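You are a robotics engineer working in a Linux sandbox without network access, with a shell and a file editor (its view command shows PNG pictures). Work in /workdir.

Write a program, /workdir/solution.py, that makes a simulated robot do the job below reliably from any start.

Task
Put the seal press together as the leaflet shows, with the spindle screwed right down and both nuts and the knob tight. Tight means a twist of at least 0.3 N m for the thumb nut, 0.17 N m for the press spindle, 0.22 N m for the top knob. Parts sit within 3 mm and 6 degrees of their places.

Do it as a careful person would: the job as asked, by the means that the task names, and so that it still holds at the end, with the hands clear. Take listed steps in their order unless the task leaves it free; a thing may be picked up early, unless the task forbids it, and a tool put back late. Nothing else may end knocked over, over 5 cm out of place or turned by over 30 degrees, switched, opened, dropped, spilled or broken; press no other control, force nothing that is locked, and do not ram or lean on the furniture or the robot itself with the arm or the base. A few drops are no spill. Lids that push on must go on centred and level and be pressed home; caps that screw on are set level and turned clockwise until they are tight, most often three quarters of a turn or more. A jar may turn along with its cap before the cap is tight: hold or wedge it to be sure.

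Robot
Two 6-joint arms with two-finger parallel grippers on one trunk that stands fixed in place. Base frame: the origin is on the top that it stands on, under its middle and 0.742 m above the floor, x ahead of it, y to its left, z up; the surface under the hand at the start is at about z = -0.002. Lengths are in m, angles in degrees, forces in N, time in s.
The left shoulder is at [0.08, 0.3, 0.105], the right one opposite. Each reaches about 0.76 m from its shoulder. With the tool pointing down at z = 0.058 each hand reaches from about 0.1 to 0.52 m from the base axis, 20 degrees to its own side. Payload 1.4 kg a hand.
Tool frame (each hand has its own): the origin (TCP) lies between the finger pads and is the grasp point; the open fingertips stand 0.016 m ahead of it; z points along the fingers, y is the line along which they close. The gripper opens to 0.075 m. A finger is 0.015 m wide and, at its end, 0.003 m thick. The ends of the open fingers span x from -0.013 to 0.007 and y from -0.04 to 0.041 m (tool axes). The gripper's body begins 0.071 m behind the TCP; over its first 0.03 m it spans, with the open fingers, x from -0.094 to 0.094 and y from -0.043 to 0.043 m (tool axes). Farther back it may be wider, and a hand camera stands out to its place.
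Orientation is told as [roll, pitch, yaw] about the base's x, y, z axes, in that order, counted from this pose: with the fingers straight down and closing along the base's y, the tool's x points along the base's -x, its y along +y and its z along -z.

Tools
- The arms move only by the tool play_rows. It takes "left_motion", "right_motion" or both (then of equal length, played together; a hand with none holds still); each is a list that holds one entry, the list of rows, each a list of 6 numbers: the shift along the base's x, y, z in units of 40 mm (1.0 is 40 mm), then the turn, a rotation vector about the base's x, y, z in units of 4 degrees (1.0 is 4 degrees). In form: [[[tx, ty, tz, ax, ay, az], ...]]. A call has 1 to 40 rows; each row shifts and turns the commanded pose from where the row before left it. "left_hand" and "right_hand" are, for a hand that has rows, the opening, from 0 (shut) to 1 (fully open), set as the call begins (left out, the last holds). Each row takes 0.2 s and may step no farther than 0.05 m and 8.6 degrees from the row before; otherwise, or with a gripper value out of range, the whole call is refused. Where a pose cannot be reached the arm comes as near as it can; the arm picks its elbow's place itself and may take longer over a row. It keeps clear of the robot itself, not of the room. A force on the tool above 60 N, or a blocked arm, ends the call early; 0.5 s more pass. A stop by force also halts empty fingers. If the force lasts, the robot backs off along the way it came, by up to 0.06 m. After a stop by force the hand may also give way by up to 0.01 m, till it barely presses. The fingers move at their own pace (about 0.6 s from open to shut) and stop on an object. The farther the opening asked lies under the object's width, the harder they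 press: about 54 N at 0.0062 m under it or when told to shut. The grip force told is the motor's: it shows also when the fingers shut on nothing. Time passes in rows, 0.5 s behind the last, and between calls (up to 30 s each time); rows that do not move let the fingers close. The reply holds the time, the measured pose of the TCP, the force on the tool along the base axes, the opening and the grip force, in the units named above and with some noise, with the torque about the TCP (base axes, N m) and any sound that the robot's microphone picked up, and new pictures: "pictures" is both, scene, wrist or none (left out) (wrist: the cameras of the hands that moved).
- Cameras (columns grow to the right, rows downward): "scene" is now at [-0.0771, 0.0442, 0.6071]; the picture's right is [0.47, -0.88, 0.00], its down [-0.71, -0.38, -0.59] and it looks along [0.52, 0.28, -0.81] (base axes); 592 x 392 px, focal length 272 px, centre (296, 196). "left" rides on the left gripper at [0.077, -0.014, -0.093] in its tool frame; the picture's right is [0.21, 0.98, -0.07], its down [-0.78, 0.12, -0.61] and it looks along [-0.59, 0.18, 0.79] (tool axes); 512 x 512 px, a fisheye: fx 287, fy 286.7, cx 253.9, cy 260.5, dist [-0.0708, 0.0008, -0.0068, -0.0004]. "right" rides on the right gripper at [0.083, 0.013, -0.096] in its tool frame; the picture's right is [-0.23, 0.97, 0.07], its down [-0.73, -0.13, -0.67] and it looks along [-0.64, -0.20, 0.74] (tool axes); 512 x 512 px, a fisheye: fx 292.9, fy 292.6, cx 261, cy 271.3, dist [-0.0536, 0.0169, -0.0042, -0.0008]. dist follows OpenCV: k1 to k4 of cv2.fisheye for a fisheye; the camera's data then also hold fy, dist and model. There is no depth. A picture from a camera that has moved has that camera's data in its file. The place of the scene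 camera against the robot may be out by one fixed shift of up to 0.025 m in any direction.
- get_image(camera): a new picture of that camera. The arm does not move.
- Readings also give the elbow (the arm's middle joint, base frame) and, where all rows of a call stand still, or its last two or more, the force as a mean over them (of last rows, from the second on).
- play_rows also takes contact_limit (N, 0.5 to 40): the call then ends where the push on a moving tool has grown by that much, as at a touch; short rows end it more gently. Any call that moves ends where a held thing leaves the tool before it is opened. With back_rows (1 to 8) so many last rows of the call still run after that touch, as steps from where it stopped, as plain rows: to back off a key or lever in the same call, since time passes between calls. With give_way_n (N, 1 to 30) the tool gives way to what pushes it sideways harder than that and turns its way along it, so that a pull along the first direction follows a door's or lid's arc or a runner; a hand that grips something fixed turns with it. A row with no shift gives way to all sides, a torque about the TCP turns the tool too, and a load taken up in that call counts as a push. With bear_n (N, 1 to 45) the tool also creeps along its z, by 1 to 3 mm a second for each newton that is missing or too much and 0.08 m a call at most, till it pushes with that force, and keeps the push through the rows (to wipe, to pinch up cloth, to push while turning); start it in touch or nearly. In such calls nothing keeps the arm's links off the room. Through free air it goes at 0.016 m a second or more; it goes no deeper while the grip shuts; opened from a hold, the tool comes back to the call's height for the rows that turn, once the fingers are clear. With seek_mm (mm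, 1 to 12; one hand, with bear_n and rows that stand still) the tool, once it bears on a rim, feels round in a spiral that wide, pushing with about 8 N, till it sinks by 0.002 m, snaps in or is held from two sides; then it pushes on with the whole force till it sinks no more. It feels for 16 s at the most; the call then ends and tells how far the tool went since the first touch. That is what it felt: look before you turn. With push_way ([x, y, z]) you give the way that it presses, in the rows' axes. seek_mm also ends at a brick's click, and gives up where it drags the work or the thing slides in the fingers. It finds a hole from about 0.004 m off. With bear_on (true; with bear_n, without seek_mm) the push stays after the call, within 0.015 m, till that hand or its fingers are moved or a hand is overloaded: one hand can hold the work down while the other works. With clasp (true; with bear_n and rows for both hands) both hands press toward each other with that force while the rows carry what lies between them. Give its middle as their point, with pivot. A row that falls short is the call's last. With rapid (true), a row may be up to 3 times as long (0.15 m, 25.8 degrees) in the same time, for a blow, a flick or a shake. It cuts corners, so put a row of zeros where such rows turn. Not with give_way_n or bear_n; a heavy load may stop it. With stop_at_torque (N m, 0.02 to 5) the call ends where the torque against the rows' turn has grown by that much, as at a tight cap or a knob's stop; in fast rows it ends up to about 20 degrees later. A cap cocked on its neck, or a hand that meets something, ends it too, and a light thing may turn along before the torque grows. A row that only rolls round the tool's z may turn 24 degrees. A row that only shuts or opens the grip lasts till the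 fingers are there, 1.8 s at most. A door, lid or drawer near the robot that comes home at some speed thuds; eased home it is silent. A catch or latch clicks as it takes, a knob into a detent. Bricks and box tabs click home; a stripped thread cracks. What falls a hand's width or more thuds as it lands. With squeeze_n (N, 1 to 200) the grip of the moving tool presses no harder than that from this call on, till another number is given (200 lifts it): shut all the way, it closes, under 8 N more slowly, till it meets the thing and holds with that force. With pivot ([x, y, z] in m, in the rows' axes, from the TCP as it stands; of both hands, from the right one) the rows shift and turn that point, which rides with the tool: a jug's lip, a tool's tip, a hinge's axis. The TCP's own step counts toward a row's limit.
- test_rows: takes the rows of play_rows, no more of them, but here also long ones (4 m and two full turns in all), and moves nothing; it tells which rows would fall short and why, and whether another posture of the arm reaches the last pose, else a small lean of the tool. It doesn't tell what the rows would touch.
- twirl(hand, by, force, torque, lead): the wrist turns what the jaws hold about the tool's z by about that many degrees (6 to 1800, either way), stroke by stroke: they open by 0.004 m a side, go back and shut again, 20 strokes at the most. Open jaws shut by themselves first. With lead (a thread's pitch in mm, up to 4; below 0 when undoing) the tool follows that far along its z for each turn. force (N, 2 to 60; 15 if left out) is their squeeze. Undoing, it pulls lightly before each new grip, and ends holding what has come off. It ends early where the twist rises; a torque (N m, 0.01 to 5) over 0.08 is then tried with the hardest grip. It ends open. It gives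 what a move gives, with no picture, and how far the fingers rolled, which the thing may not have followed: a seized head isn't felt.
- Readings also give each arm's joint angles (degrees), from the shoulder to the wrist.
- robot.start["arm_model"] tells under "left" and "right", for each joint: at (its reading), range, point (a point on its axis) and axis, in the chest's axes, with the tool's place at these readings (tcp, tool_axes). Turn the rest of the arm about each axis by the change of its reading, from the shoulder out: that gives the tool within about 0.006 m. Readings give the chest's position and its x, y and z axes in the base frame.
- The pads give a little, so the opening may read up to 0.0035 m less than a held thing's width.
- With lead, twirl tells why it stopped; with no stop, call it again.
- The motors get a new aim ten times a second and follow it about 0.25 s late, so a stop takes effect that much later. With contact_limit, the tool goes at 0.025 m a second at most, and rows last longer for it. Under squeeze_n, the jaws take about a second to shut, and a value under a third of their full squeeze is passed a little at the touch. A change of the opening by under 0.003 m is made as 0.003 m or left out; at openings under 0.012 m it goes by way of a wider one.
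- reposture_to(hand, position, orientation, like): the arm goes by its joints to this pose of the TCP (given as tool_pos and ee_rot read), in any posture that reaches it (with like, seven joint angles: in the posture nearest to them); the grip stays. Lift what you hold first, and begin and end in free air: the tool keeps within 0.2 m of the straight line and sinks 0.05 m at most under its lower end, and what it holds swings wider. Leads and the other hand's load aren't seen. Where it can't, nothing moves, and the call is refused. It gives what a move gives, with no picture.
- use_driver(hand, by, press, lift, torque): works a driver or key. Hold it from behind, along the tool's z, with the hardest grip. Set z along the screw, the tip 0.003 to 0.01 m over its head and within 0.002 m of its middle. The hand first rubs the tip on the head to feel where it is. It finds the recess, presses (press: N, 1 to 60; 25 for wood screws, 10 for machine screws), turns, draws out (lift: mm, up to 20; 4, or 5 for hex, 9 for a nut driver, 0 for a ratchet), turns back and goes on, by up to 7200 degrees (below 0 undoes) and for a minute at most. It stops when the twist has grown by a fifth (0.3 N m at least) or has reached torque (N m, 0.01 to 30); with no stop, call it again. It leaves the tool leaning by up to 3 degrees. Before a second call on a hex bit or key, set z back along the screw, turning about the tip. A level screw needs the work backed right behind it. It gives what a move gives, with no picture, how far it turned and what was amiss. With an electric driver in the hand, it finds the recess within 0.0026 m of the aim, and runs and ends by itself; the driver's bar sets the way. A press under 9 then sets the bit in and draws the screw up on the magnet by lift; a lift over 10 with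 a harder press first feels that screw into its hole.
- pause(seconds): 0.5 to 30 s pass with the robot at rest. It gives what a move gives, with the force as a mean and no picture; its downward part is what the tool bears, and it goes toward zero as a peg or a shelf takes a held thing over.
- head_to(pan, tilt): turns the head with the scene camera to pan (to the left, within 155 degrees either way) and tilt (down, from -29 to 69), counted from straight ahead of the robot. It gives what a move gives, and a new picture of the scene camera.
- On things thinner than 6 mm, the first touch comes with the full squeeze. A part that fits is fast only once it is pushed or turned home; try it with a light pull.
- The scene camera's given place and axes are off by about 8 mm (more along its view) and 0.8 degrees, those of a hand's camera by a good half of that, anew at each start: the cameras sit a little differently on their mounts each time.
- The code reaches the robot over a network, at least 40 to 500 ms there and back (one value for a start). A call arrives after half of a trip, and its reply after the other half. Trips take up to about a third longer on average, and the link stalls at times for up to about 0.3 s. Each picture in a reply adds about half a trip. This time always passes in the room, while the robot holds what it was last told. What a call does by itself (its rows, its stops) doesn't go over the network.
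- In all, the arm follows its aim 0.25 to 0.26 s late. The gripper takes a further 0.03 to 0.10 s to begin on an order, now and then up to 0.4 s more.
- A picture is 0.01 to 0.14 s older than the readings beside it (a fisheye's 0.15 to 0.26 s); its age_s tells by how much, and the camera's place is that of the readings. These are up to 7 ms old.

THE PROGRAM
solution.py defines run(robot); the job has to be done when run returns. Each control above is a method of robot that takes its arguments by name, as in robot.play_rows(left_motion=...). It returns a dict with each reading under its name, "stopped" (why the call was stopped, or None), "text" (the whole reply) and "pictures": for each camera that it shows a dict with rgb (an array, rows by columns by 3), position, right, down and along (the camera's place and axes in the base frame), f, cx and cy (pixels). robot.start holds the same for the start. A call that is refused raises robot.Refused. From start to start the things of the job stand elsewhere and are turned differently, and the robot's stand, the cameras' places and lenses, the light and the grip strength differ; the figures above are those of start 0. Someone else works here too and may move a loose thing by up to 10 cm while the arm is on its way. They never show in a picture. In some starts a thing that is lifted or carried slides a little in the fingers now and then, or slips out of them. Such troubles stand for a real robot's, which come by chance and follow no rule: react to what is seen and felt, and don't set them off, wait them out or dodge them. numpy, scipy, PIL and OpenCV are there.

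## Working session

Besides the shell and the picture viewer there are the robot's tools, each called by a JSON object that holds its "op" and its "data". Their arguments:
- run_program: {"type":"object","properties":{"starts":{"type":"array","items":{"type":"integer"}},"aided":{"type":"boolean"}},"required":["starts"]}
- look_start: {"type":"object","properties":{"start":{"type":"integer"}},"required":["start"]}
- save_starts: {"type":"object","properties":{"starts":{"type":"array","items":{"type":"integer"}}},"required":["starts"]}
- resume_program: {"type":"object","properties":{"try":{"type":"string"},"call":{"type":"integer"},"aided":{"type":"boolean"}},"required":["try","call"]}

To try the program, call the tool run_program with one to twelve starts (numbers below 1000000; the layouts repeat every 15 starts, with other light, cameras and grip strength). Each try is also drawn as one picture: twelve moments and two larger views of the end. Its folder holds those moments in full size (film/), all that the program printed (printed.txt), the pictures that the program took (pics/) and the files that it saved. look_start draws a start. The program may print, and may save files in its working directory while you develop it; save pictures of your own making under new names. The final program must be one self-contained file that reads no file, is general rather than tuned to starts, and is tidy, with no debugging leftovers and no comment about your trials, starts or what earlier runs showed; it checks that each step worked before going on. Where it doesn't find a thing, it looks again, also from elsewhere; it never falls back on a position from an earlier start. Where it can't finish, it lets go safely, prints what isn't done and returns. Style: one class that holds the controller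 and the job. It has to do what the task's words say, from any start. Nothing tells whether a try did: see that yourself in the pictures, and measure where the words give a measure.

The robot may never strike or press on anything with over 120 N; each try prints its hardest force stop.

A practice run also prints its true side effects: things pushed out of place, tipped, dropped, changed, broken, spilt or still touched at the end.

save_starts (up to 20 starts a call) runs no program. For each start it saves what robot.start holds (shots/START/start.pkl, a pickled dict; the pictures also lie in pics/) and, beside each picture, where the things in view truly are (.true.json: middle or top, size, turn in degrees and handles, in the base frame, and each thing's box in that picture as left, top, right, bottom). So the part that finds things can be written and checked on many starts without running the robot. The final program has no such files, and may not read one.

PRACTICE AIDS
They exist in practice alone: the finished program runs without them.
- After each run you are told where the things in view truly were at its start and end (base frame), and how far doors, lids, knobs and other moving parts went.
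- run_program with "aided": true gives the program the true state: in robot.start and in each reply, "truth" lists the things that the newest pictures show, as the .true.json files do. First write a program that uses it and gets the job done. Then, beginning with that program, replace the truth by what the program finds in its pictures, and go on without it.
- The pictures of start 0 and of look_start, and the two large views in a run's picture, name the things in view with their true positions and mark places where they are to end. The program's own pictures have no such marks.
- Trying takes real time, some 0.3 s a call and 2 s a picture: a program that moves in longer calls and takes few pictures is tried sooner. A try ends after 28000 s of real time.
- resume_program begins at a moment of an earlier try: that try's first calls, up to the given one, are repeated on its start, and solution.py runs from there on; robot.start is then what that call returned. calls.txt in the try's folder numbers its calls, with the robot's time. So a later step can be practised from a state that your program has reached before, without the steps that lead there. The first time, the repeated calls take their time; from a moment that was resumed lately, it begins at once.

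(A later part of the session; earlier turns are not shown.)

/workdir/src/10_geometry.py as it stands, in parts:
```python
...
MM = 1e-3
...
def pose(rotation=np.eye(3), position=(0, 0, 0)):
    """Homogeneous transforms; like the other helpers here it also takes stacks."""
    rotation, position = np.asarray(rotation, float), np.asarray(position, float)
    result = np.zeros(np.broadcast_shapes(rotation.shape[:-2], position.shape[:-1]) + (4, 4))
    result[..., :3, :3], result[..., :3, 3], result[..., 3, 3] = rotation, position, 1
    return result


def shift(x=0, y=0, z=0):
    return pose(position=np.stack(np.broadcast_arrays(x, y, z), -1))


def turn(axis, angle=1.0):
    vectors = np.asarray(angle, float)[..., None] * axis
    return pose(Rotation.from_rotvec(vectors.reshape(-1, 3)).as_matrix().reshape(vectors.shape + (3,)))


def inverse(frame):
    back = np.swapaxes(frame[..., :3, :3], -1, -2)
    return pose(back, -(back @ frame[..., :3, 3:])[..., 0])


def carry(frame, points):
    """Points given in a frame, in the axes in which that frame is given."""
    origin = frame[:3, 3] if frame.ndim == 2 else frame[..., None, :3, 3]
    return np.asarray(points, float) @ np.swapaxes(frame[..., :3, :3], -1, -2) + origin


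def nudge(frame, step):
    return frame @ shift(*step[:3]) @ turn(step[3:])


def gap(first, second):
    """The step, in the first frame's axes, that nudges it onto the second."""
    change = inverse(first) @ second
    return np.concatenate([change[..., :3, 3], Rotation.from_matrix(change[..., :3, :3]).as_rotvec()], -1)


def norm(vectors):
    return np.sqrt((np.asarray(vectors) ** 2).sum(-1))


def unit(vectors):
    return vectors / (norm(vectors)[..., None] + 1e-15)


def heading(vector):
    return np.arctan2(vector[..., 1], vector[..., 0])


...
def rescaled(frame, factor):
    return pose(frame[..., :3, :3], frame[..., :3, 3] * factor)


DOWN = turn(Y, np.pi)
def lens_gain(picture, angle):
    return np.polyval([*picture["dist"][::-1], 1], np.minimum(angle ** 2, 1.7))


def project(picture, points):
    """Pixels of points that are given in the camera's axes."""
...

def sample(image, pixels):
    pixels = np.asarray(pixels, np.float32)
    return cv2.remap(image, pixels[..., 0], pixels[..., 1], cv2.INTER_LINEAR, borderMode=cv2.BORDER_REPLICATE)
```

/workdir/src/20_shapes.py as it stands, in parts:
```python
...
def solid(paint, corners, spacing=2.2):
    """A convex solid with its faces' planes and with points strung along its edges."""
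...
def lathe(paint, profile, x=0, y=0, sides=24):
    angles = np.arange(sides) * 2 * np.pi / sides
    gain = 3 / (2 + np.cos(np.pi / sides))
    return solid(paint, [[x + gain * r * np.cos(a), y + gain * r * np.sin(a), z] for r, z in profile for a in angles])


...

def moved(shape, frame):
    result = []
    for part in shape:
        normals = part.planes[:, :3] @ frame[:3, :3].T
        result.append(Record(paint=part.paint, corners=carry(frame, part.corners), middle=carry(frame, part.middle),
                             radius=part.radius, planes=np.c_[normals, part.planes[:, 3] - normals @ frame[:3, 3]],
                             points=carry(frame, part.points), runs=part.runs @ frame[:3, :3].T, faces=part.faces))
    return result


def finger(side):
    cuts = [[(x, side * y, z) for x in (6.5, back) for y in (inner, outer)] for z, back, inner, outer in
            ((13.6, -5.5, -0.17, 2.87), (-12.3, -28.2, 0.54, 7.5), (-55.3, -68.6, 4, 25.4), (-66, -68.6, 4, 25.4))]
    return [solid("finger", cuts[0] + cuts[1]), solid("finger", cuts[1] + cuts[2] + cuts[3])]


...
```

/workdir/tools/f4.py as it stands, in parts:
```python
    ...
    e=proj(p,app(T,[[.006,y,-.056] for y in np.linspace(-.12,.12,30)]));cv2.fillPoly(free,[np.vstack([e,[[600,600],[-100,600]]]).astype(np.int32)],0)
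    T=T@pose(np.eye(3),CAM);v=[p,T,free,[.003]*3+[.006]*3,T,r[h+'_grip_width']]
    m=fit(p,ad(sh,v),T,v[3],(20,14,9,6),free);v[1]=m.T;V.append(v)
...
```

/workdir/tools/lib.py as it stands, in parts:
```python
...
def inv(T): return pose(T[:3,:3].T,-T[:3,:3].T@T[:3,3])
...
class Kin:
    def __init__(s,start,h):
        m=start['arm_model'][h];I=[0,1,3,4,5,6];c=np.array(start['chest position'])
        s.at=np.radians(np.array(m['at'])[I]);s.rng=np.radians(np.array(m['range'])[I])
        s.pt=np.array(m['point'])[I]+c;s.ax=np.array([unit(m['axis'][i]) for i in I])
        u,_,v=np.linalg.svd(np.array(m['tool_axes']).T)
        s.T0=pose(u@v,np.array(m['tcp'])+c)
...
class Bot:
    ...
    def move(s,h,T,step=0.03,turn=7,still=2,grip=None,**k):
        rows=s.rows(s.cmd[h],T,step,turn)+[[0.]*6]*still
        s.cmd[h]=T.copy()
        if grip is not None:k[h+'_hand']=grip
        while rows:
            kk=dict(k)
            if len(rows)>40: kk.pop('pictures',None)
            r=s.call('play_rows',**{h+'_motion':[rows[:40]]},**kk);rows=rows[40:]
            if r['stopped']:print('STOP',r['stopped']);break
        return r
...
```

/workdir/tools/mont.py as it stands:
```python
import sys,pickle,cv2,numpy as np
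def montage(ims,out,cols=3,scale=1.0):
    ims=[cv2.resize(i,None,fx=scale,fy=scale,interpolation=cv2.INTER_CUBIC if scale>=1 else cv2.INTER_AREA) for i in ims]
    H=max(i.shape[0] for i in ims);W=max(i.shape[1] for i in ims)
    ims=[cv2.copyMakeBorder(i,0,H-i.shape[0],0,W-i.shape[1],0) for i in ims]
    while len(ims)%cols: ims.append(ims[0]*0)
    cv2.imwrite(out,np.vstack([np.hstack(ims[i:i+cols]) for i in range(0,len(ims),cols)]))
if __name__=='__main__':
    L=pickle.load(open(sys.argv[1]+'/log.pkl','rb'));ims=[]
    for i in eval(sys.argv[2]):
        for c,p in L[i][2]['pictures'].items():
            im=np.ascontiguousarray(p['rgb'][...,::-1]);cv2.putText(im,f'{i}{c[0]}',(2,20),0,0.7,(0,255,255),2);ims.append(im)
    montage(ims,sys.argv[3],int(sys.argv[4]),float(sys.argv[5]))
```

```bash
cd /workdir
cat > src/30_fit.py <<'EOF'

# ---------------------------------------------------------------- fitting outlines

def cast(shape, eye, ways):
    """How far each ray goes, and which solid it meets first (-1 for none)."""
    depth, which = np.full(len(ways), np.inf), np.full(len(ways), -1)
    for index, part in enumerate(shape):
        towards = part.middle - eye
        near = np.flatnonzero(towards @ towards - (ways @ towards) ** 2 < part.radius ** 2)
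        if len(near):
            slope = ways[near] @ part.planes[:, :3].T + 1e-12
            reach = -(part.planes[:, :3] @ eye + part.planes[:, 3]) / slope
            enter = np.where(slope < 0, reach, 0).max(1)
            hit = (enter < np.where(slope > 0, reach, np.inf).min(1)) & (enter < depth[near])
            depth[near[hit]], which[near[hit]] = enter[hit], index
    return depth, which


def outline(shape, eye, around=()):
    """Visible points where the paint changes, with the outline's run and outward way there."""
    rims = []
    for index, part in enumerate(shape):
        front = (part.planes[:, :3] @ eye + part.planes[:, 3] > 0)[part.faces]
        rim = front[:, 0] != front[:, 1]
        rims.append((part.points[rim], part.runs[rim], np.full(rim.sum(), index)))
    points, runs, owner = map(np.concatenate, zip(*rims))
    outward = unit(np.cross(runs, points - eye))
    outward *= np.sign(((points - np.array([part.middle for part in shape])[owner]) * outward).sum(1))[:, None]
    sights = np.vstack([points + 0.4 * MM * outward, points - 0.2 * MM * outward]) - eye
    depth, which = (values.reshape(2, -1) for values in cast([*shape, *around], eye, unit(sights)))
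    paints = np.array([part.paint for part in [*shape, *around]] + [""])
    seen = (depth[0] > norm(points - eye) - 1.2 * MM) & (paints[which[0]] != paints[owner]) & (which[1] == owner)
    return points[seen], runs[seen], outward[seen], owner[seen]


def find_edges(picture, marks, frame, reach, free):
    """For each point of an outline, the likeliest edge in the picture within reach (pixels)."""
    points, runs, outward, owner = marks
    if len(points) < 6:
        return None
    pixels, ahead, beside = project(picture, carry(frame, [points, points + runs / 10, points + 0.1 * MM * outward]))
    along = unit(ahead - pixels)
    across = along[:, ::-1] * [1, -1]
    gain = ((beside - pixels) * across).sum(1) / (0.1 * MM)
    length = np.minimum(10 * norm(ahead - pixels), 4)
    keep = (sample(free, pixels[None])[0] > 0) & (length > 0.15)
    if keep.sum() < 6:
        return None
    shown = length[keep].sum() / length.sum()
    points, outward, owner, pixels, along, across, gain, length = (
        values[keep] for values in (points, outward, owner, pixels, along, across, gain, length))
    steps = np.arange(-np.ceil(reach) - 1.5, np.ceil(reach) + 1.6, 0.5)
    line = pixels[:, None] + steps[:, None] * across[:, None]
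    profile = sum(sample(picture["light"], line + side * along[:, None]) for side in (-1, 0, 1)) / 3
    slope = norm(profile[:, 2:] - profile[:, :-2])
    tone = 160 * np.sqrt(profile + 0.01)
    peak = (slope[:, 1:-1] >= slope[:, :-2]) & (slope[:, 1:-1] > slope[:, 2:]) & (sample(free, line)[:, 2:-2] > 0)
    strength = norm(tone[:, 3:-1] - tone[:, 1:-3]) * peak
    steps = steps[2:-2]
    rows, best = np.arange(len(pixels)), (strength ** 0.7 * np.exp(-(steps / reach) ** 2)).argmax(1)
    before, top, after = (slope[rows, best + step] for step in range(3))
    offset = steps[best] + np.clip(0.25 * (before - after) / np.minimum(before - 2 * top + after, -1e-9), -0.25, 0.25)
    return Record(pixels=pixels, owner=owner, length=length, shown=shown, offset=offset,
                  weight=length * np.clip((strength[rows, best] - 3) / 9, 0, 1),
                  slopes=np.c_[outward, np.cross(points, outward)] * gain[:, None])


def fit_outline(picture, marks, start, prior, doubt, reaches, free):
    """Moves an outline onto the picture's edges. Poses are in the camera's axes; doubt is the prior's covariance."""
    belief = np.linalg.inv(doubt)
    frame, edges = start, None
    for reach in reaches:
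        edges = find_edges(picture, marks, frame, reach, free)
        if edges is None:
            return None
        pull = belief @ gap(prior, frame)
        edges.miss = edges.offset
        for width in np.linspace(reach / 2, max(reach / 6, 0.45), 5):
            weight = edges.weight / 3 / (1 + (edges.miss / width) ** 2 / 2) ** 2 / max(width, 1.0) ** 2
            edges.knowledge = edges.slopes.T @ (edges.slopes * weight[:, None])
            step = np.linalg.solve(edges.knowledge + belief, edges.slopes.T @ (weight * edges.offset) - pull)
            edges.miss = edges.offset - edges.slopes @ step
        frame = nudge(frame, step)
    edges.frame = frame
    edges.support = edges.weight * np.exp(-edges.miss ** 2 / 2)
    edges.score = edges.support.sum() / edges.length.sum()
    return edges


def blot(mask, picture, shape, frame, rim=3, value=0):
    """Paints a shape, given in the camera's axes, into a mask."""
    for part in shape:
        points = carry(frame, np.vstack([part.corners, part.points[::3]]))
        points = points[points[:, 2] > 0.005]
        if len(points) > 2:
            hull = cv2.convexHull(project(picture, points).round().astype(np.int32))
            cv2.fillConvexPoly(mask, hull, value)
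            if rim:
                cv2.polylines(mask, [hull], True, value, 2 * rim)
    return mask

EOF
python3 - <<'EOF'
import re
p='/workdir/src/10_geometry.py';s=open(p).read()
s=s.replace('''    return frame @ shift(*step[:3]) @ turn(step[3:])''','''    return frame @ pose(position=step[..., :3]) @ turn(step[..., 3:])''')
s=s.replace('''def sample(image, pixels):''','''def sight_lines(picture, pixels):
    """The ways, in the camera's axes, in which pixels look."""
    focus = np.array([picture["f"], picture.get("fy", picture["f"])])
    flat = (np.asarray(pixels, float) - [picture["cx"] - 0.5, picture["cy"] - 0.5]) / focus
    angle = np.arctan(norm(flat))
    if picture.get("model") == "fisheye":
        for _ in range(8):
            angle = norm(flat) / lens_gain(picture, angle)
    return np.concatenate([unit(flat) * np.sin(angle)[..., None], np.cos(angle)[..., None]], -1)


def told_camera(picture):
    axes = np.array([picture["right"], picture["down"], picture["along"]]).T
    return pose(Rotation.from_matrix(axes).as_matrix(), picture["position"])


def told_tool(reply, hand):
    spin = Rotation.from_euler("xyz", reply[hand + "_ee_rot"], degrees=True)
    return pose(spin.as_matrix(), reply[hand + "_tool_pos"]) @ DOWN


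def sample(image, pixels):''')
open(p,'w').write(s)
p='/workdir/src/20_shapes.py';s=open(p).read()
a=s.index('def moved');b=s.index('def finger')
s=s[:a]+'''def moved(shape, frame, size=1.0):
    grown = frame @ np.diag([size, size, size, 1])
    result = []
    for part in shape:
        normals = part.planes[:, :3] @ frame[:3, :3].T
        result.append(Record(paint=part.paint, corners=carry(grown, part.corners), middle=carry(grown, part.middle),
                             planes=np.c_[normals, size * part.planes[:, 3] - normals @ frame[:3, 3]],
                             radius=size * part.radius, points=carry(grown, part.points),
                             runs=part.runs @ grown[:3, :3].T, faces=part.faces))
    return result


'''+s[b:]
open(p,'w').write(s)
EOF
python3 - <<'EOF'
import pickle,numpy as np,cv2,sys
sys.path.insert(0,'/workdir/tools')
exec(open('/workdir/src/10_geometry.py').read())
# where do the dark corners of the fisheye begin, and where is the gripper's body (tool-frame rays)?
for s in [0,1,2,3,5,6,7,8,20,21,22]:
    d=pickle.load(open(f'/workdir/shots/{s}/start.pkl','rb'))
    for h in('left','right'):
        p=d['pictures'][h];g=p['rgb'].mean(2);H,W=g.shape
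        uv=np.stack(np.meshgrid(np.arange(W),np.arange(H)),-1);w=sight_lines(p,uv);a=np.degrees(np.arccos(w[...,2]));r=norm(uv-[p['cx'],p['cy']])
        prof=[np.percentile(g[(r>=t)&(r<t+3)],80) for t in range(260,340,3)]
        t=260+3*np.argmax(np.array(prof)<20)
        print(s,h,g.shape,p['f'],t,a[(r>=t)&(r<t+3)].mean().round(1),(inverse(told_tool(d,h))@told_camera(p))[:3,3].round(3),np.round(prof[-1]))
EOF
```

```text
0 left (512, 512) 287.0 290 65.1 [ 0.077 -0.014 -0.093] 1.0
0 right (512, 512) 292.9 314 65.1 [ 0.083  0.012 -0.097] 1.0
1 left (512, 512) 291.0 296 64.5 [ 0.08  -0.019 -0.092] 1.0
1 right (512, 512) 281.6 290 65.3 [ 0.081  0.01  -0.095] 1.0
2 left (512, 512) 290.2 317 65.2 [ 0.079 -0.015 -0.094] 2.0
2 right (512, 512) 282.3 284 65.3 [ 0.082  0.016 -0.095] 1.0
3 left (512, 512) 271.6 293 65.2 [ 0.078 -0.018 -0.092] 0.0
3 right (512, 512) 275.3 281 65.5 [ 0.084  0.022 -0.095] 1.0
5 left (512, 512) 281.9 293 65.4 [ 0.072 -0.02  -0.091] 1.0
5 right (512, 512) 282.8 302 65.0 [ 0.078  0.012 -0.093] 1.0
6 left (512, 512) 291.1 308 65.0 [ 0.078 -0.012 -0.094] 1.0
6 right (512, 512) 291.2 314 64.5 [ 0.079  0.018 -0.092] 1.0
7 left (512, 512) 289.0 296 64.5 [ 0.081 -0.01  -0.094] 1.0
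7 right (512, 512) 303.2 302 64.7 [ 0.08   0.019 -0.096] 1.0
8 left (512, 512) 292.7 293 65.8 [ 0.085 -0.015 -0.094] 1.0
8 right (512, 512) 268.1 293 65.2 [ 0.079  0.014 -0.095] 1.0
20 left (512, 512) 288.8 284 65.8 [ 0.075 -0.014 -0.093] 2.0
20 right (512, 512) 294.5 314 65.2 [ 0.08   0.011 -0.092] 1.0
21 left (512, 512) 291.4 290 65.5 [ 0.08  -0.012 -0.091] 1.0
21 right (512, 512) 289.1 287 65.4 [ 0.083  0.01  -0.096] 2.0
22 left (512, 512) 274.5 284 65.5 [ 0.087 -0.013 -0.096] 2.0
22 right (512, 512) 281.7 311 64.6 [ 0.084  0.011 -0.095] 1.0
```

```bash
cd /workdir && python3 tools/mont.py runs/005_start14 "[43,45,47,49]" tmp/a.png 2 1.3; ls runs/005_start14 runs/005_start14/film
```

```text
runs/005_start14:
calls.txt
film
film.png
log.pkl
pics
printed.txt
solution.py

runs/005_start14/film:
00_0s.png
01_19s.png
02_36s.png
03_54s.png
04_71s.png
05_88s.png
06_111s.png
07_130s.png
08_157s.png
09_184s.png
10_217s.png
11_246s.png
```

View /workdir/tmp/a.png

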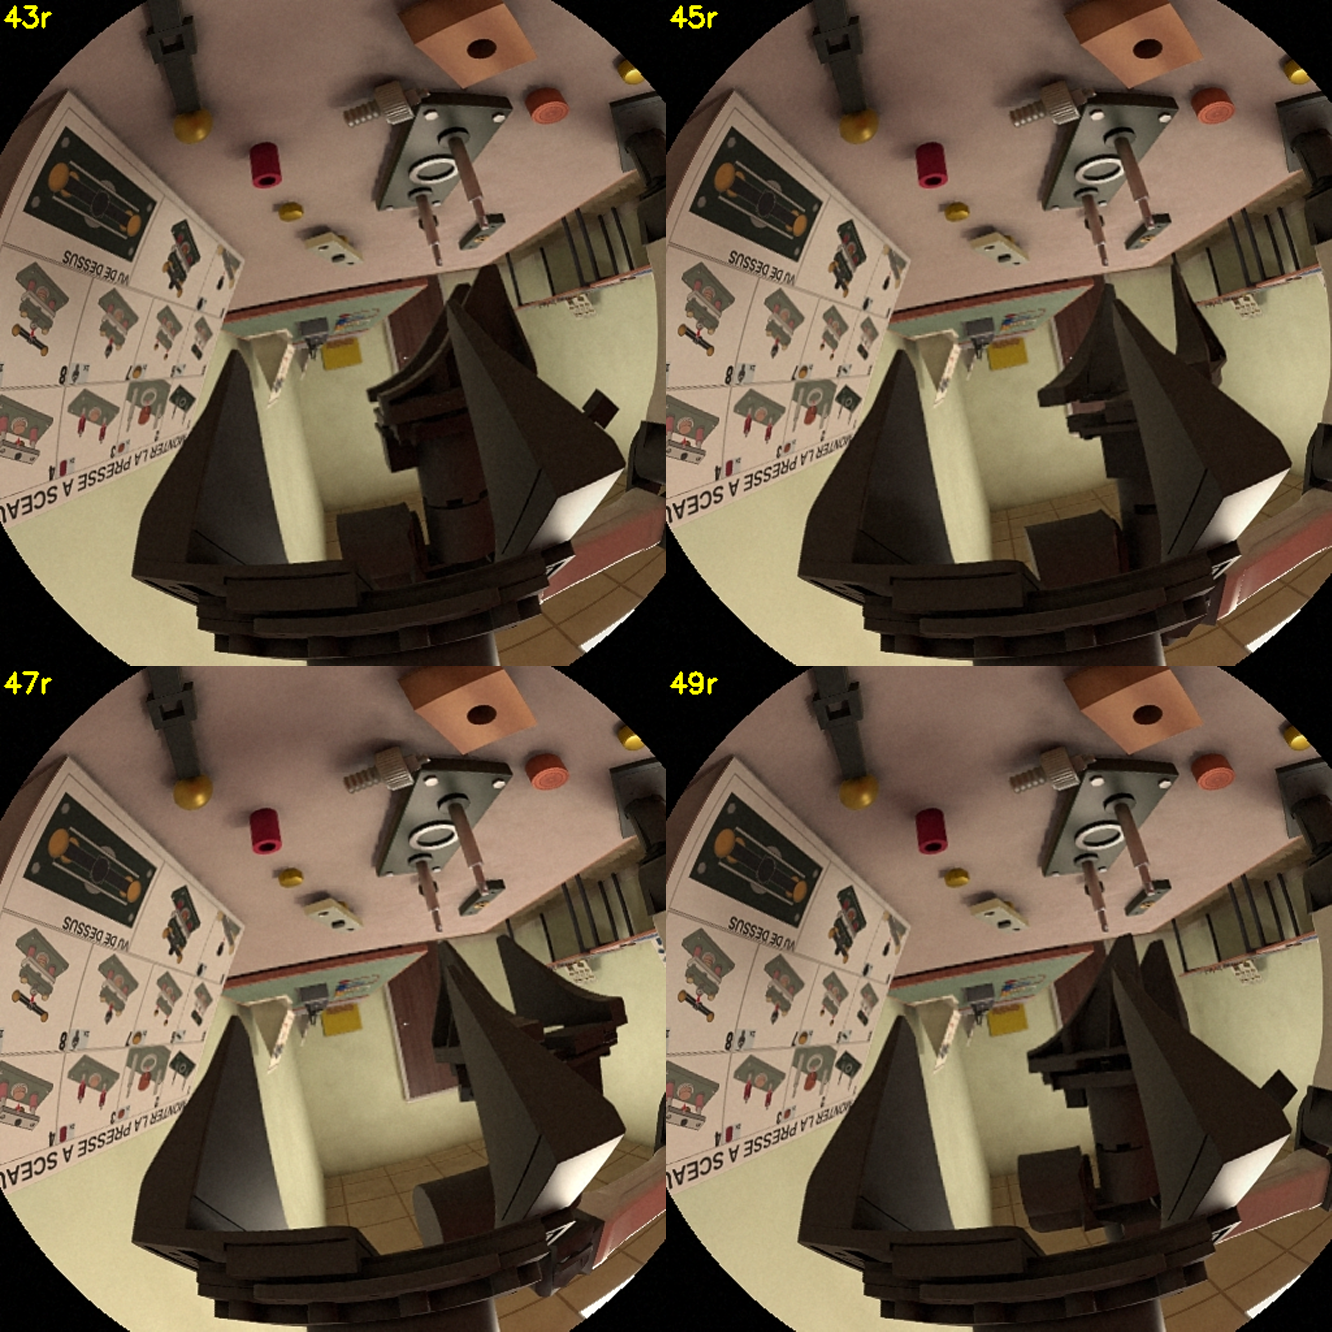

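```bash
cd /workdir && cat > src/40_arm.py <<'EOF'

# ---------------------------------------------------------------- the arms

BONES = (((0, 0, 0), Z), ((0.02, 0, 0), Y), ((0, 0, 0.264), Y), ((-0.06, 0, 0.245), Y), ((0, 0, 0.074), -X), ((0, 0, 0), Z))
HAND = shift(0.044, 0, 0.1663)
LIMITS = np.array([[-145, -85, 30, -86, -85, -115], [145, 115, 160, 86, 85, 115]]) * DEG
HOME = np.array([0, 24.8, 73, 82.2, 0, 0]) * DEG
MASSES = ((1, 1.2, (0, 0, 0.13)), (2, 0.85, (-0.03, 0, 0.12)), (3, 0.8, (0, 0, 0.066)), (5, 0.5, (0, 0, 0.076)))
DEAD_BAND = np.array([0.28, 0.39, 0.33, 0.44, 0.55, 0.47]) * DEG  # how far a joint trails its aim
PLAY = np.array([0.2, 0.11, 0.06, 0.06, 0.06, 0.06]) * DEG  # the share of that which the readings don't show
FULL_OPENING = 0.075
PALM = [box("finger", 100, 92, -100, -65, -44)]


def beads(start, end, count, radius):
    return np.c_[np.linspace(start, end, count), np.full(count, radius)] * MM


ARM_BEADS = {1: beads((0, 0, 130), (0, 0, 264), 3, 42), 2: beads((-60, 0, 0), (-60, 0, 245), 6, 38),
             3: beads((-55, 0, 70), (0, 0, 70), 2, 42), 5: beads((0, 0, 25), (0, 0, 60), 2, 36)}
HAND_BEADS = np.vstack([*(beads((-82, y, -79), (-8, y, -79), 4, 14) for y in (-32, -11, 11, 32)),
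                        beads((15, 0, -100), (60, 0, -100), 3, 12)])
FINGER_BEADS = np.vstack([beads((5, 1.5, 13), (5, 2, -12), 6, 1.5), beads((-4, 1.5, 13), (-26, 2, -12), 7, 1.5),
                          beads((4, 3, 2), (4, 5, -12), 3, 2.5), beads((-12, 3, 2), (-25, 5, -12), 3, 2.5),
                          *(beads((x, y, -20), (far, out, -56), 5, 4) for x, far in ((2, 2), (-14, -31), (-30, -64))
                            for y, out in ((5, 8), (7, 21)))])


def skeleton(joints):
    """The frames of the six links and of the tool, from the arm's foot."""
    frames = [np.eye(4)]
    for (bone, axis), angle in zip(BONES, np.moveaxis(joints, -1, 0)):
        frames.append(frames[-1] @ shift(*bone) @ turn(axis, angle))
    return frames[1:] + [frames[-1] @ HAND]


def fold(radius, height):
    """Shoulder and elbow angles that put the end of the forearm there."""
    upper, fore = 0.264, np.hypot(0.06, 0.245)
    bend = np.arccos(np.clip((radius ** 2 + height ** 2 - upper ** 2 - fore ** 2) / (2 * upper * fore), -1, 1))
    shoulder = np.arctan2(radius, height) - np.arctan2(fore * np.sin(bend), upper + fore * np.cos(bend))
    return shoulder, bend + np.arctan2(0.06, 0.245)


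def solve_joints(tool):
    wrist = (tool @ inverse(HAND))[..., :3, 3]
    swing = heading(wrist)
    axes = turn(Z, -swing) @ tool
    pitch = np.arctan2(axes[..., 0, 2], axes[..., 2, 2]) % (2 * np.pi)
    lean, roll = np.arcsin(np.clip(axes[..., 1, 2], -1, 1)), np.arctan2(axes[..., 1, 0], axes[..., 1, 1])
    shoulder, elbow = fold(norm(wrist[..., :2]) - 0.02 - 0.074 * np.sin(pitch), wrist[..., 2] - 0.074 * np.cos(pitch))
    return np.stack([swing, shoulder, elbow, pitch - shoulder - elbow, lean, roll], -1)


def joint_room(joints):
    return np.minimum(joints - LIMITS[0], LIMITS[1] - joints).min(-1)


def weight_torques(joints):
    frames, torques = skeleton(joints), np.zeros(np.shape(joints))
    for link, mass, centre in MASSES:
        centre = (frames[link] @ shift(*centre))[..., :3, 3]
        for joint in range(1, min(link, 4) + 1):
            lever, axis = centre - frames[joint][..., :3, 3], frames[joint][..., :3, :3] @ BONES[joint][1]
            torques[..., joint] += 9.81 * mass * (lever[..., 0] * axis[..., 1] - lever[..., 1] * axis[..., 0])
    return torques


def hoist(joints, height, radius):
    """The posture with the end of the forearm at least that high and at most that far out."""
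    radius_now, _, height_now = skeleton(joints * [0, 1, 1, 1, 1, 1])[3][:3, 3]
    shoulder, elbow = fold(min(radius_now, radius) - 0.02, max(height_now, height))
    return np.array([joints[0], shoulder, elbow, min(joints[1:4].sum() - shoulder - elbow, 80 * DEG), *joints[4:]])


def spread_rows(corners, stride=1.0):
    """Postures, one for each row, along straight lines of the joints; they begin and end gently."""
    fine = np.vstack([np.linspace(start, end, 12) for start, end in zip(corners, corners[1:])])
    tools = skeleton(fine)[-1]
    steps = gap(tools[:-1], tools[1:])
    effort = np.r_[0, np.cumsum(np.maximum(norm(steps[:, :3]) / 0.046, norm(steps[:, 3:]) / (7.5 * DEG)))]
    count = int(effort[-1] / stride + min(2.4, 1 + 2 * effort[-1]))
    speed = np.minimum(np.minimum(np.arange(count), np.arange(count)[::-1]) * 0.4 + 0.45, 1)
    marks = np.cumsum(speed) / speed.sum() * effort[-1]
    return np.stack([np.interp(marks, effort, column) for column in fine.T], -1)


def room_between(points, radii, solids, enough=0.04):
    """For each set of beads, its distance from the nearest solid."""
    room = np.full(points.shape[:-1], enough)
    radii = np.broadcast_to(radii, room.shape)
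    low, high = points.min((0, 1)) - enough - radii.max(), points.max((0, 1)) + enough + radii.max()
    for part in solids:
        if (part.corners.max(0) > low).all() and (part.corners.min(0) < high).all():
            near = ((points - part.middle) ** 2) @ np.ones(3) < (part.radius + radii + enough) ** 2
            outside = (points[near] @ part.planes[:, :3].T + part.planes[:, 3]).max(1)
            room[near] = np.minimum(room[near], outside - radii[near])
    return room.min(1)

EOF
cat > src/50_core.py <<'EOF'

# ---------------------------------------------------------------- the controller and the job

class SealPress:
    """Trouble that a step can't get over is raised as RuntimeError."""

    def __init__(self, robot):
        self.robot, self.reply = robot, robot.start
        self.mean, self.doubt = np.zeros(0), np.zeros((0, 0))
        self.size_slot, self.table_slot = self.unknown([0.05], 1), self.unknown([0.006], -0.003)
        self.head = Record(shift=self.unknown([0.014] * 3), mount=self.unknown([0.008, 0.008, 0.012] + [0.8 * DEG] * 3))
        self.arms = [self.new_arm(hand) for hand in HANDS]
        self.things, self.done, self.base, self.worker = [], [], None, None
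        self.furniture = [lathe("robot", [(58, -20), (58, 25)], sides=12), lathe("robot", [(36, 0), (36, 700)], sides=12)]
        for arm in self.arms:
            x, y = arm.foot[:2] / MM
            self.furniture += [box("robot", 76, 204, -20, 22, x, y, 20), lathe("robot", [(48, 0), (48, 70)], x, y, 12),
                               lathe("robot", [(62, 70), (62, 145)], x, y, 12)]

    # ------------------------------------------------------------ the estimate (an iterated Kalman filter)

    def unknown(self, spread, value=0):
        slot = slice(len(self.mean), len(self.mean) + len(spread))
        self.mean, self.doubt = np.pad(self.mean, (0, len(spread))), np.pad(self.doubt, (0, len(spread)))
        self.forget(slot, spread)
        self.mean[slot] = value
        return slot

    def forget(self, slot, spread, kept=0.0):
        self.mean[slot] *= kept
        self.doubt[slot] *= kept
        self.doubt[:, slot] *= kept
        self.doubt[slot, slot] += (1 - kept ** 2) * np.diag(np.square(spread))

    def linearise(self, function):
        values = function(self.mean + np.eye(len(self.mean) + 1, len(self.mean), -1) * 1e-6)
        return values[0], (values[1:] - values[0]).T / 1e-6

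    def learn(self, miss, noise, gate=np.inf):
        """Takes in that miss(state) is zero within the noise, unless that is too unlikely."""
        before = self.mean
        for _ in range(3):
            value, slopes = self.linearise(miss)
            value = value + slopes @ (before - self.mean)
            expected = slopes @ self.doubt @ slopes.T + noise
            gain = np.linalg.solve(expected, slopes @ self.doubt).T
            self.mean = before - gain @ value
        self.surprise = value @ np.linalg.solve(expected, value)
        if self.surprise > gate:
            self.mean = before
            return False
        rest = np.eye(len(before)) - gain @ slopes
        self.doubt = rest @ self.doubt @ rest.T + gain @ noise @ gain.T
        return True

    @property
    def size(self):
        return self.mean[self.size_slot][0]

    @property
    def mm(self):
        """One millimetre of the shapes, at the size of this kit."""
        return self.size * MM

    def new_arm(self, hand):
        told = told_tool(self.reply, hand)
        foot = np.array(self.reply["chest position"]) + [*self.reply["arm_model"][hand]["point"][0][:2], 0]
        joints = solve_joints(shift(*-foot) @ told)
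        arm = Record(hand=hand, foot=foot, joints=joints, aim=joints, side=np.zeros(6), held=None, width=FULL_OPENING,
                     lens=inverse(told) @ told_camera(self.reply["pictures"][hand]), trained=False,
                     offset=self.unknown(np.array([0.7, 1, 1, 5, 1.5, 1.5]) * DEG), shift=self.unknown([0.03] * 3),
                     give=self.unknown(np.array([0, 0.08, 0.15, 0.5, 1, 0]) * DEG, np.array([0, 0.07, 0.2, 0.7, 1.5, 0]) * DEG),
                     play=self.unknown([0.07 * DEG] * 6), drift=self.unknown([0.12 * DEG] * 6),
                     mount=self.unknown([0.004] * 3 + [0.45 * DEG] * 3))
        home = skeleton(HOME)[-1][:3, 3] + foot
        self.learn(lambda state: self.tool(arm, HOME, state)[..., :3, 3] - home, np.eye(3) * 0.005 ** 2)
        return arm

    def joint_errors(self, arm, joints, state):
        return (state[..., arm.offset] + state[..., arm.drift] + state[..., arm.give] * weight_torques(joints)
                - state[..., arm.play] * arm.side)

    def links(self, arm, joints, state):
        foot = pose(position=arm.foot + state[..., arm.shift])
        return [foot @ frame for frame in skeleton(joints + self.joint_errors(arm, joints, state))]

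    def tool(self, arm, joints=None, state=None):
        """Where the tool truly is when the joints read so."""
        return self.links(arm, arm.joints if joints is None else joints, self.mean if state is None else state)[-1]

    def posture(self, arm, tool):
        """What the joints have to read for the tool truly to be there."""
        joints = solve_joints(shift(*-arm.foot - self.mean[arm.shift]) @ tool)
        return joints - self.joint_errors(arm, joints - self.mean[arm.offset], self.mean)

    def camera(self, picture, state=None):
        state, arm = self.mean if state is None else state, picture["arm"]
        if arm is None:
            return pose(position=state[..., self.head.shift]) @ nudge(told_camera(picture), state[..., self.head.mount])
        return nudge(self.tool(arm, picture["joints"], state) @ arm.lens, state[..., arm.mount])

    def support(self, thing, state):
        """The frame that a thing moves with: a hand's, the base's or the table's."""
        for arm in self.arms:
            if arm.held is thing:
                return self.tool(arm, state=state)
        return self.place(self.base, state) if thing.fitted else shift(z=state[..., self.table_slot][..., 0])

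    def place(self, thing, state=None):
        state = self.mean if state is None else state
        return self.support(thing, state) @ nudge(thing.rest, state[..., thing.slot])

    def expect(self, thing, place, spread):
        """From now on the thing is thought to be there, give or take spread (mm and degrees, in its own axes)."""
        thing.rest = inverse(self.support(thing, self.mean)) @ place
        self.forget(thing.slot, np.multiply(spread, [MM] * 3 + [DEG] * 3))

    def new_thing(self, kind, place, spread):
        thing = Record(kind=kind, slot=self.unknown(np.zeros(6)), fitted=False)
        self.expect(thing, place, spread)
        self.things.append(thing)
        return thing

    def solids(self, things):
        return [part for thing in things for part in moved(SHAPES[thing.kind], self.place(thing), self.size)]

    # ------------------------------------------------------------ looking

    def fingers(self, arm):
        return [part for side, shape in FINGERS.items() for part in moved(shape, shift(y=side * arm.width / 2))]

    def develop(self, shot, arm=None):
        """A picture with its linear light and the mask of what the lens and the hand leave free."""
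        light = cv2.GaussianBlur((shot["rgb"].astype(np.float32) / 160) ** 2.2, (0, 0), 0.7)
        picture = dict(shot, arm=arm, light=light, joints=arm and arm.joints)
        picture["lit"] = np.pad(np.ones(np.subtract(light.shape[:2], 6), np.uint8), 3)
        if arm:
            rim = turn(Z, np.arange(90) * 4 * DEG) @ turn(Y, 63 * DEG)
            picture["lit"] &= cv2.fillConvexPoly(0 * picture["lit"], project(picture, rim[:, :3, 2]).astype(np.int32), 1)
        picture["free"] = picture["lit"].copy()
        if arm:
            blot(picture["free"], picture, self.fingers(arm) + PALM, inverse(self.camera(picture)) @ self.tool(arm))
        return picture

    def look(self, arm):
        self.follow(arm, [arm.aim], pictures="wrist")
        return self.develop(self.reply["pictures"][arm.hand], arm)

    def sight_fingers(self, picture):
        """Learns how the camera sits on the hand."""
        arm = picture["arm"]

        def view(state):
            return inverse(nudge(arm.lens, state[..., arm.mount]))
        fit = self.match(picture, self.fingers(arm), view, picture["lit"])
        if fit and fit.score > 0.55:
            self.learn(lambda state: gap(fit.frame, view(state)), self.fit_noise(fit, 0.004) * 3, 40)

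    def match(self, picture, shape, view, free, around=()):
        """The best fit of a shape near where view(state) expects it in the camera's axes."""
        prior = view(self.mean)
        slopes = self.linearise(lambda state: gap(prior, view(state)))[1]
        doubt = slopes @ self.doubt @ slopes.T + np.diag(np.square([0.3 * MM] * 3 + [0.15 * DEG] * 3))
        marks = outline(shape, inverse(prior)[:3, 3], around)
        edges = find_edges(picture, marks, prior, 2, free)
        if edges is None:
            return None
        blur = np.sqrt(np.percentile(((edges.slopes @ doubt) * edges.slopes).sum(1), 80))
        steps = np.random.default_rng(0).multivariate_normal(np.zeros(6), 2 * doubt, int(np.clip(blur ** 2, 4, 60)))
        steps[0] = 0
        reaches = (8, 5, 3) if blur > 4 else (4, 3)
        fits = [fit_outline(picture, marks, nudge(prior, step), prior, 4 * doubt, reaches, free) for step in steps]
        best = max(filter(None, fits), key=lambda fit: fit.support.sum() * fit.score, default=None)
        if best is None:
            return None
        marks = outline(shape, inverse(best.frame)[:3, 3], around)
        return fit_outline(picture, marks, best.frame, prior, 9 * doubt, (3, 2, 2), free)

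    @staticmethod
    def fit_noise(fit, size_error):
        sight = inverse(fit.frame)[:3, 3] * size_error
        noise = 2 * np.linalg.inv(fit.knowledge + np.eye(6)) + np.diag(np.square([0.1 * MM] * 3 + [0.05 * DEG] * 3))
        noise[:3, :3] += np.outer(sight, sight)
        return noise

    def sight(self, thing, picture):
        """Looks for a thing where it is expected and learns from it. Tells whether it is there."""
        def view(state):
            return rescaled(inverse(self.camera(picture, state)) @ self.place(thing, state), 1 / state[..., self.size_slot])
        others = self.solids(other for other in self.things if other is not thing)
        around = moved(others, rescaled(inverse(self.place(thing)), 1 / self.size), 1 / self.size)
        fit = self.match(picture, SHAPES[thing.kind], view, picture["free"], around)
        if fit is None or fit.score < 0.5 or fit.length.sum() < 40:
            return False
        noise = self.fit_noise(fit, 0.008 if thing.kind in ROUND else 0.002)
        return self.learn(lambda state: gap(fit.frame, view(state)), noise, 40)

    # ------------------------------------------------------------ moving

    def call(self, name, **arguments):
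        self.reply = getattr(self.robot, name)(**arguments)
        for arm in self.arms:
            joints = solve_joints(shift(*-arm.foot) @ told_tool(self.reply, arm.hand)) - PLAY * arm.side
            if norm(joints - arm.joints) > 0.1 * DEG:
                self.forget(arm.drift, [0.12 * DEG] * 6, 0.85 * np.exp(-norm(joints - arm.joints)))
            arm.joints, arm.width = joints, self.reply[arm.hand + "_grip_width"]

    def follow(self, arm, path, opening=None, **options):
        """Plays one row for each posture. A joint that turns back is sent across its dead band at once."""
        aims = [arm.aim + DEAD_BAND * arm.side]
        for joints in path:
            arm.side = np.clip(arm.side + (joints - arm.aim) / (0.04 * DEG), -1, 1)
            arm.aim = joints
            aims.append(joints + DEAD_BAND * arm.side)
        tools = skeleton(np.array(aims))[-1]
        turns = Rotation.from_matrix((tools[1:] @ inverse(tools[:-1]))[:, :3, :3]).as_rotvec()
        rows = []
        for row in np.c_[np.diff(tools[:, :3, 3], axis=0) / 0.04, turns / (4 * DEG)]:
            count = int(max(norm(row[:3]) / 1.24, norm(row[3:]) / 2.14)) + 1
            rows += [(row / count).tolist()] * count
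        if opening is not None:
            options[arm.hand + "_hand"] = float(np.clip(opening / FULL_OPENING, 0, 1))
        for first in range(0, len(rows), 40):
            self.call("play_rows", **{arm.hand + "_motion": [rows[first:first + 40]]}, **options)
            if self.reply["stopped"]:
                arm.aim = arm.joints
                return False
        return True

    def line(self, arm, goal, stride=0.3):
        """Postures along the straight way from the present aim to a pose of the tool."""
        start = self.tool(arm, arm.aim)
        corners = self.posture(arm, nudge(start, np.linspace(0, 1, 7)[1:, None] * gap(start, goal)))
        return spread_rows([arm.aim, *np.clip(corners, *LIMITS)], stride)

    def slide(self, arm, goal, stride=0.3, **options):
        return self.follow(arm, self.line(arm, goal, stride), **options)

    def rise(self, arm, height, stride=0.3):
        self.slide(arm, shift(z=height) @ self.tool(arm), stride)
        arm.aim = arm.joints

    def grip(self, arm, opening, squeeze=200):
        self.follow(arm, [arm.aim], opening, squeeze_n=squeeze)

    def body(self, arm, path, width):
        """Beads that cover the arm at each posture, and their radii."""
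        frames = self.links(arm, np.asarray(path), self.mean)
        finger_beads = FINGER_BEADS + [0, width / 2, 0, 0]
        lens = nudge(arm.lens, self.mean[arm.mount]) @ shift(z=-0.008)
        groups = {**ARM_BEADS, 6: np.vstack([HAND_BEADS, finger_beads, finger_beads * [1, -1, 1, 1], [*lens[:3, 3], 0.019]])}
        return (np.concatenate([carry(frames[link], group[:, :3]) for link, group in groups.items()], 1),
                np.concatenate([group[:, 3] for group in groups.values()]))

    def obstacles(self, arm, *spared):
        other, = (other for other in self.arms if other is not arm)
        frames = self.links(other, other.joints, self.mean)
        limbs = [part for link, shape in LIMBS.items() for part in moved(shape, frames[link])]
        things = (thing for thing in self.things if not any(thing is free for free in (arm.held, *spared)))
        return self.furniture + limbs + self.solids(things) + moved(TABLE, shift(z=self.mean[self.table_slot][0]))

    def clearance(self, arm, path, obstacles, width=None):
        points, radii = self.body(arm, path, arm.width if width is None else width)
        if arm.held:
            load = np.vstack([part.points[::9] for part in self.solids([arm.held])])
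            load = carry(self.tool(arm, np.asarray(path)) @ inverse(self.tool(arm)), load)
            points, radii = np.concatenate([points, load], 1), np.pad(radii, (0, load.shape[1]))
        return room_between(points, radii, obstacles)

    def travel(self, arm, goal, opening=None):
        """Goes to a posture by the shortest of some ways that keeps well clear of everything."""
        start, obstacles, width = arm.aim, self.obstacles(arm), max(arm.width, opening or 0)
        routes = [[start, goal]]
        for height, radius in product((0.24, 0.3, 0.36, 0.42), (0.5, 0.36, 0.27, 0.18)):
            first, second = hoist(start, height, radius), hoist(goal, height, radius)
            routes += [[start, *stops, goal] for stops in ([first], [second], [first, second])
                       if joint_room(np.array(stops)).min() > -DEG]
        best, best_spare = None, -np.inf
        for route in sorted(routes, key=lambda route: norm(np.diff(route, axis=0)[:, :4]).sum()):
            path = np.vstack([start, spread_rows(route, 0.35)])
            room = self.clearance(arm, path, obstacles, width)
            along = np.arange(len(path)) * 0.002
            wanted = np.minimum(0.025, np.minimum(0.7 * room[0] + along, 0.7 * room[-1] + along[::-1]))
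            spare = (room - wanted)[1:].min()
            if spare > best_spare:
                best, best_spare = route, spare
            if spare >= 0:
                break
        if best_spare < -0.02:
            raise RuntimeError("no clear way for the arm")
        arrived = self.follow(arm, spread_rows(best), opening)
        arm.aim = arm.joints
        if not arrived or np.abs(arm.joints - goal).max() > 6 * DEG:
            raise RuntimeError(f"the {arm.hand} arm did not arrive ({self.reply['stopped']})")

    def settle(self, arm, goal, way=-Z):
        """Goes to a pose nearby so that every joint ends ready to move on along way, without slack."""
        joints, onward = self.posture(arm, np.array([goal, shift(*0.01 * way) @ goal]))
        side = np.where(np.abs(onward - joints) > 0.1 * DEG, np.sign(onward - joints), np.where(arm.side < 0, -1, 1))
        back = joints - side * 1.5 * DEAD_BAND
        self.follow(arm, np.clip([*spread_rows([arm.aim, back], 0.4), back, (back + joints) / 2, joints], *LIMITS))
        arm.aim = arm.joints

EOF
cat >> src/40_arm.py <<'EOF'
EOF
python3 - <<'EOF'
p='/workdir/src/40_arm.py';s=open(p).read()
s=s.replace('''PALM = [box("finger", 100, 92, -100, -65, -44)]
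''','''PALM = [box("finger", 100, 92, -100, -65, -44)]
LIMBS = {1: [box("robot", 76, 90, -35, 300, spacing=20)], 2: [box("robot", 76, 80, -35, 280, -60, spacing=20)],
         3: [box("robot", 130, 76, -30, 110, -25, spacing=20)],
         6: [box("robot", 200, 130, -160, -45, 3, spacing=20), box("robot", 66, 110, -45, 16, -26, spacing=20)]}
TABLE = [box("table", 3000, 3000, -200, 0, spacing=500)]
''')
open(p,'w').write(s)
EOF
```

```text
(no output)
```

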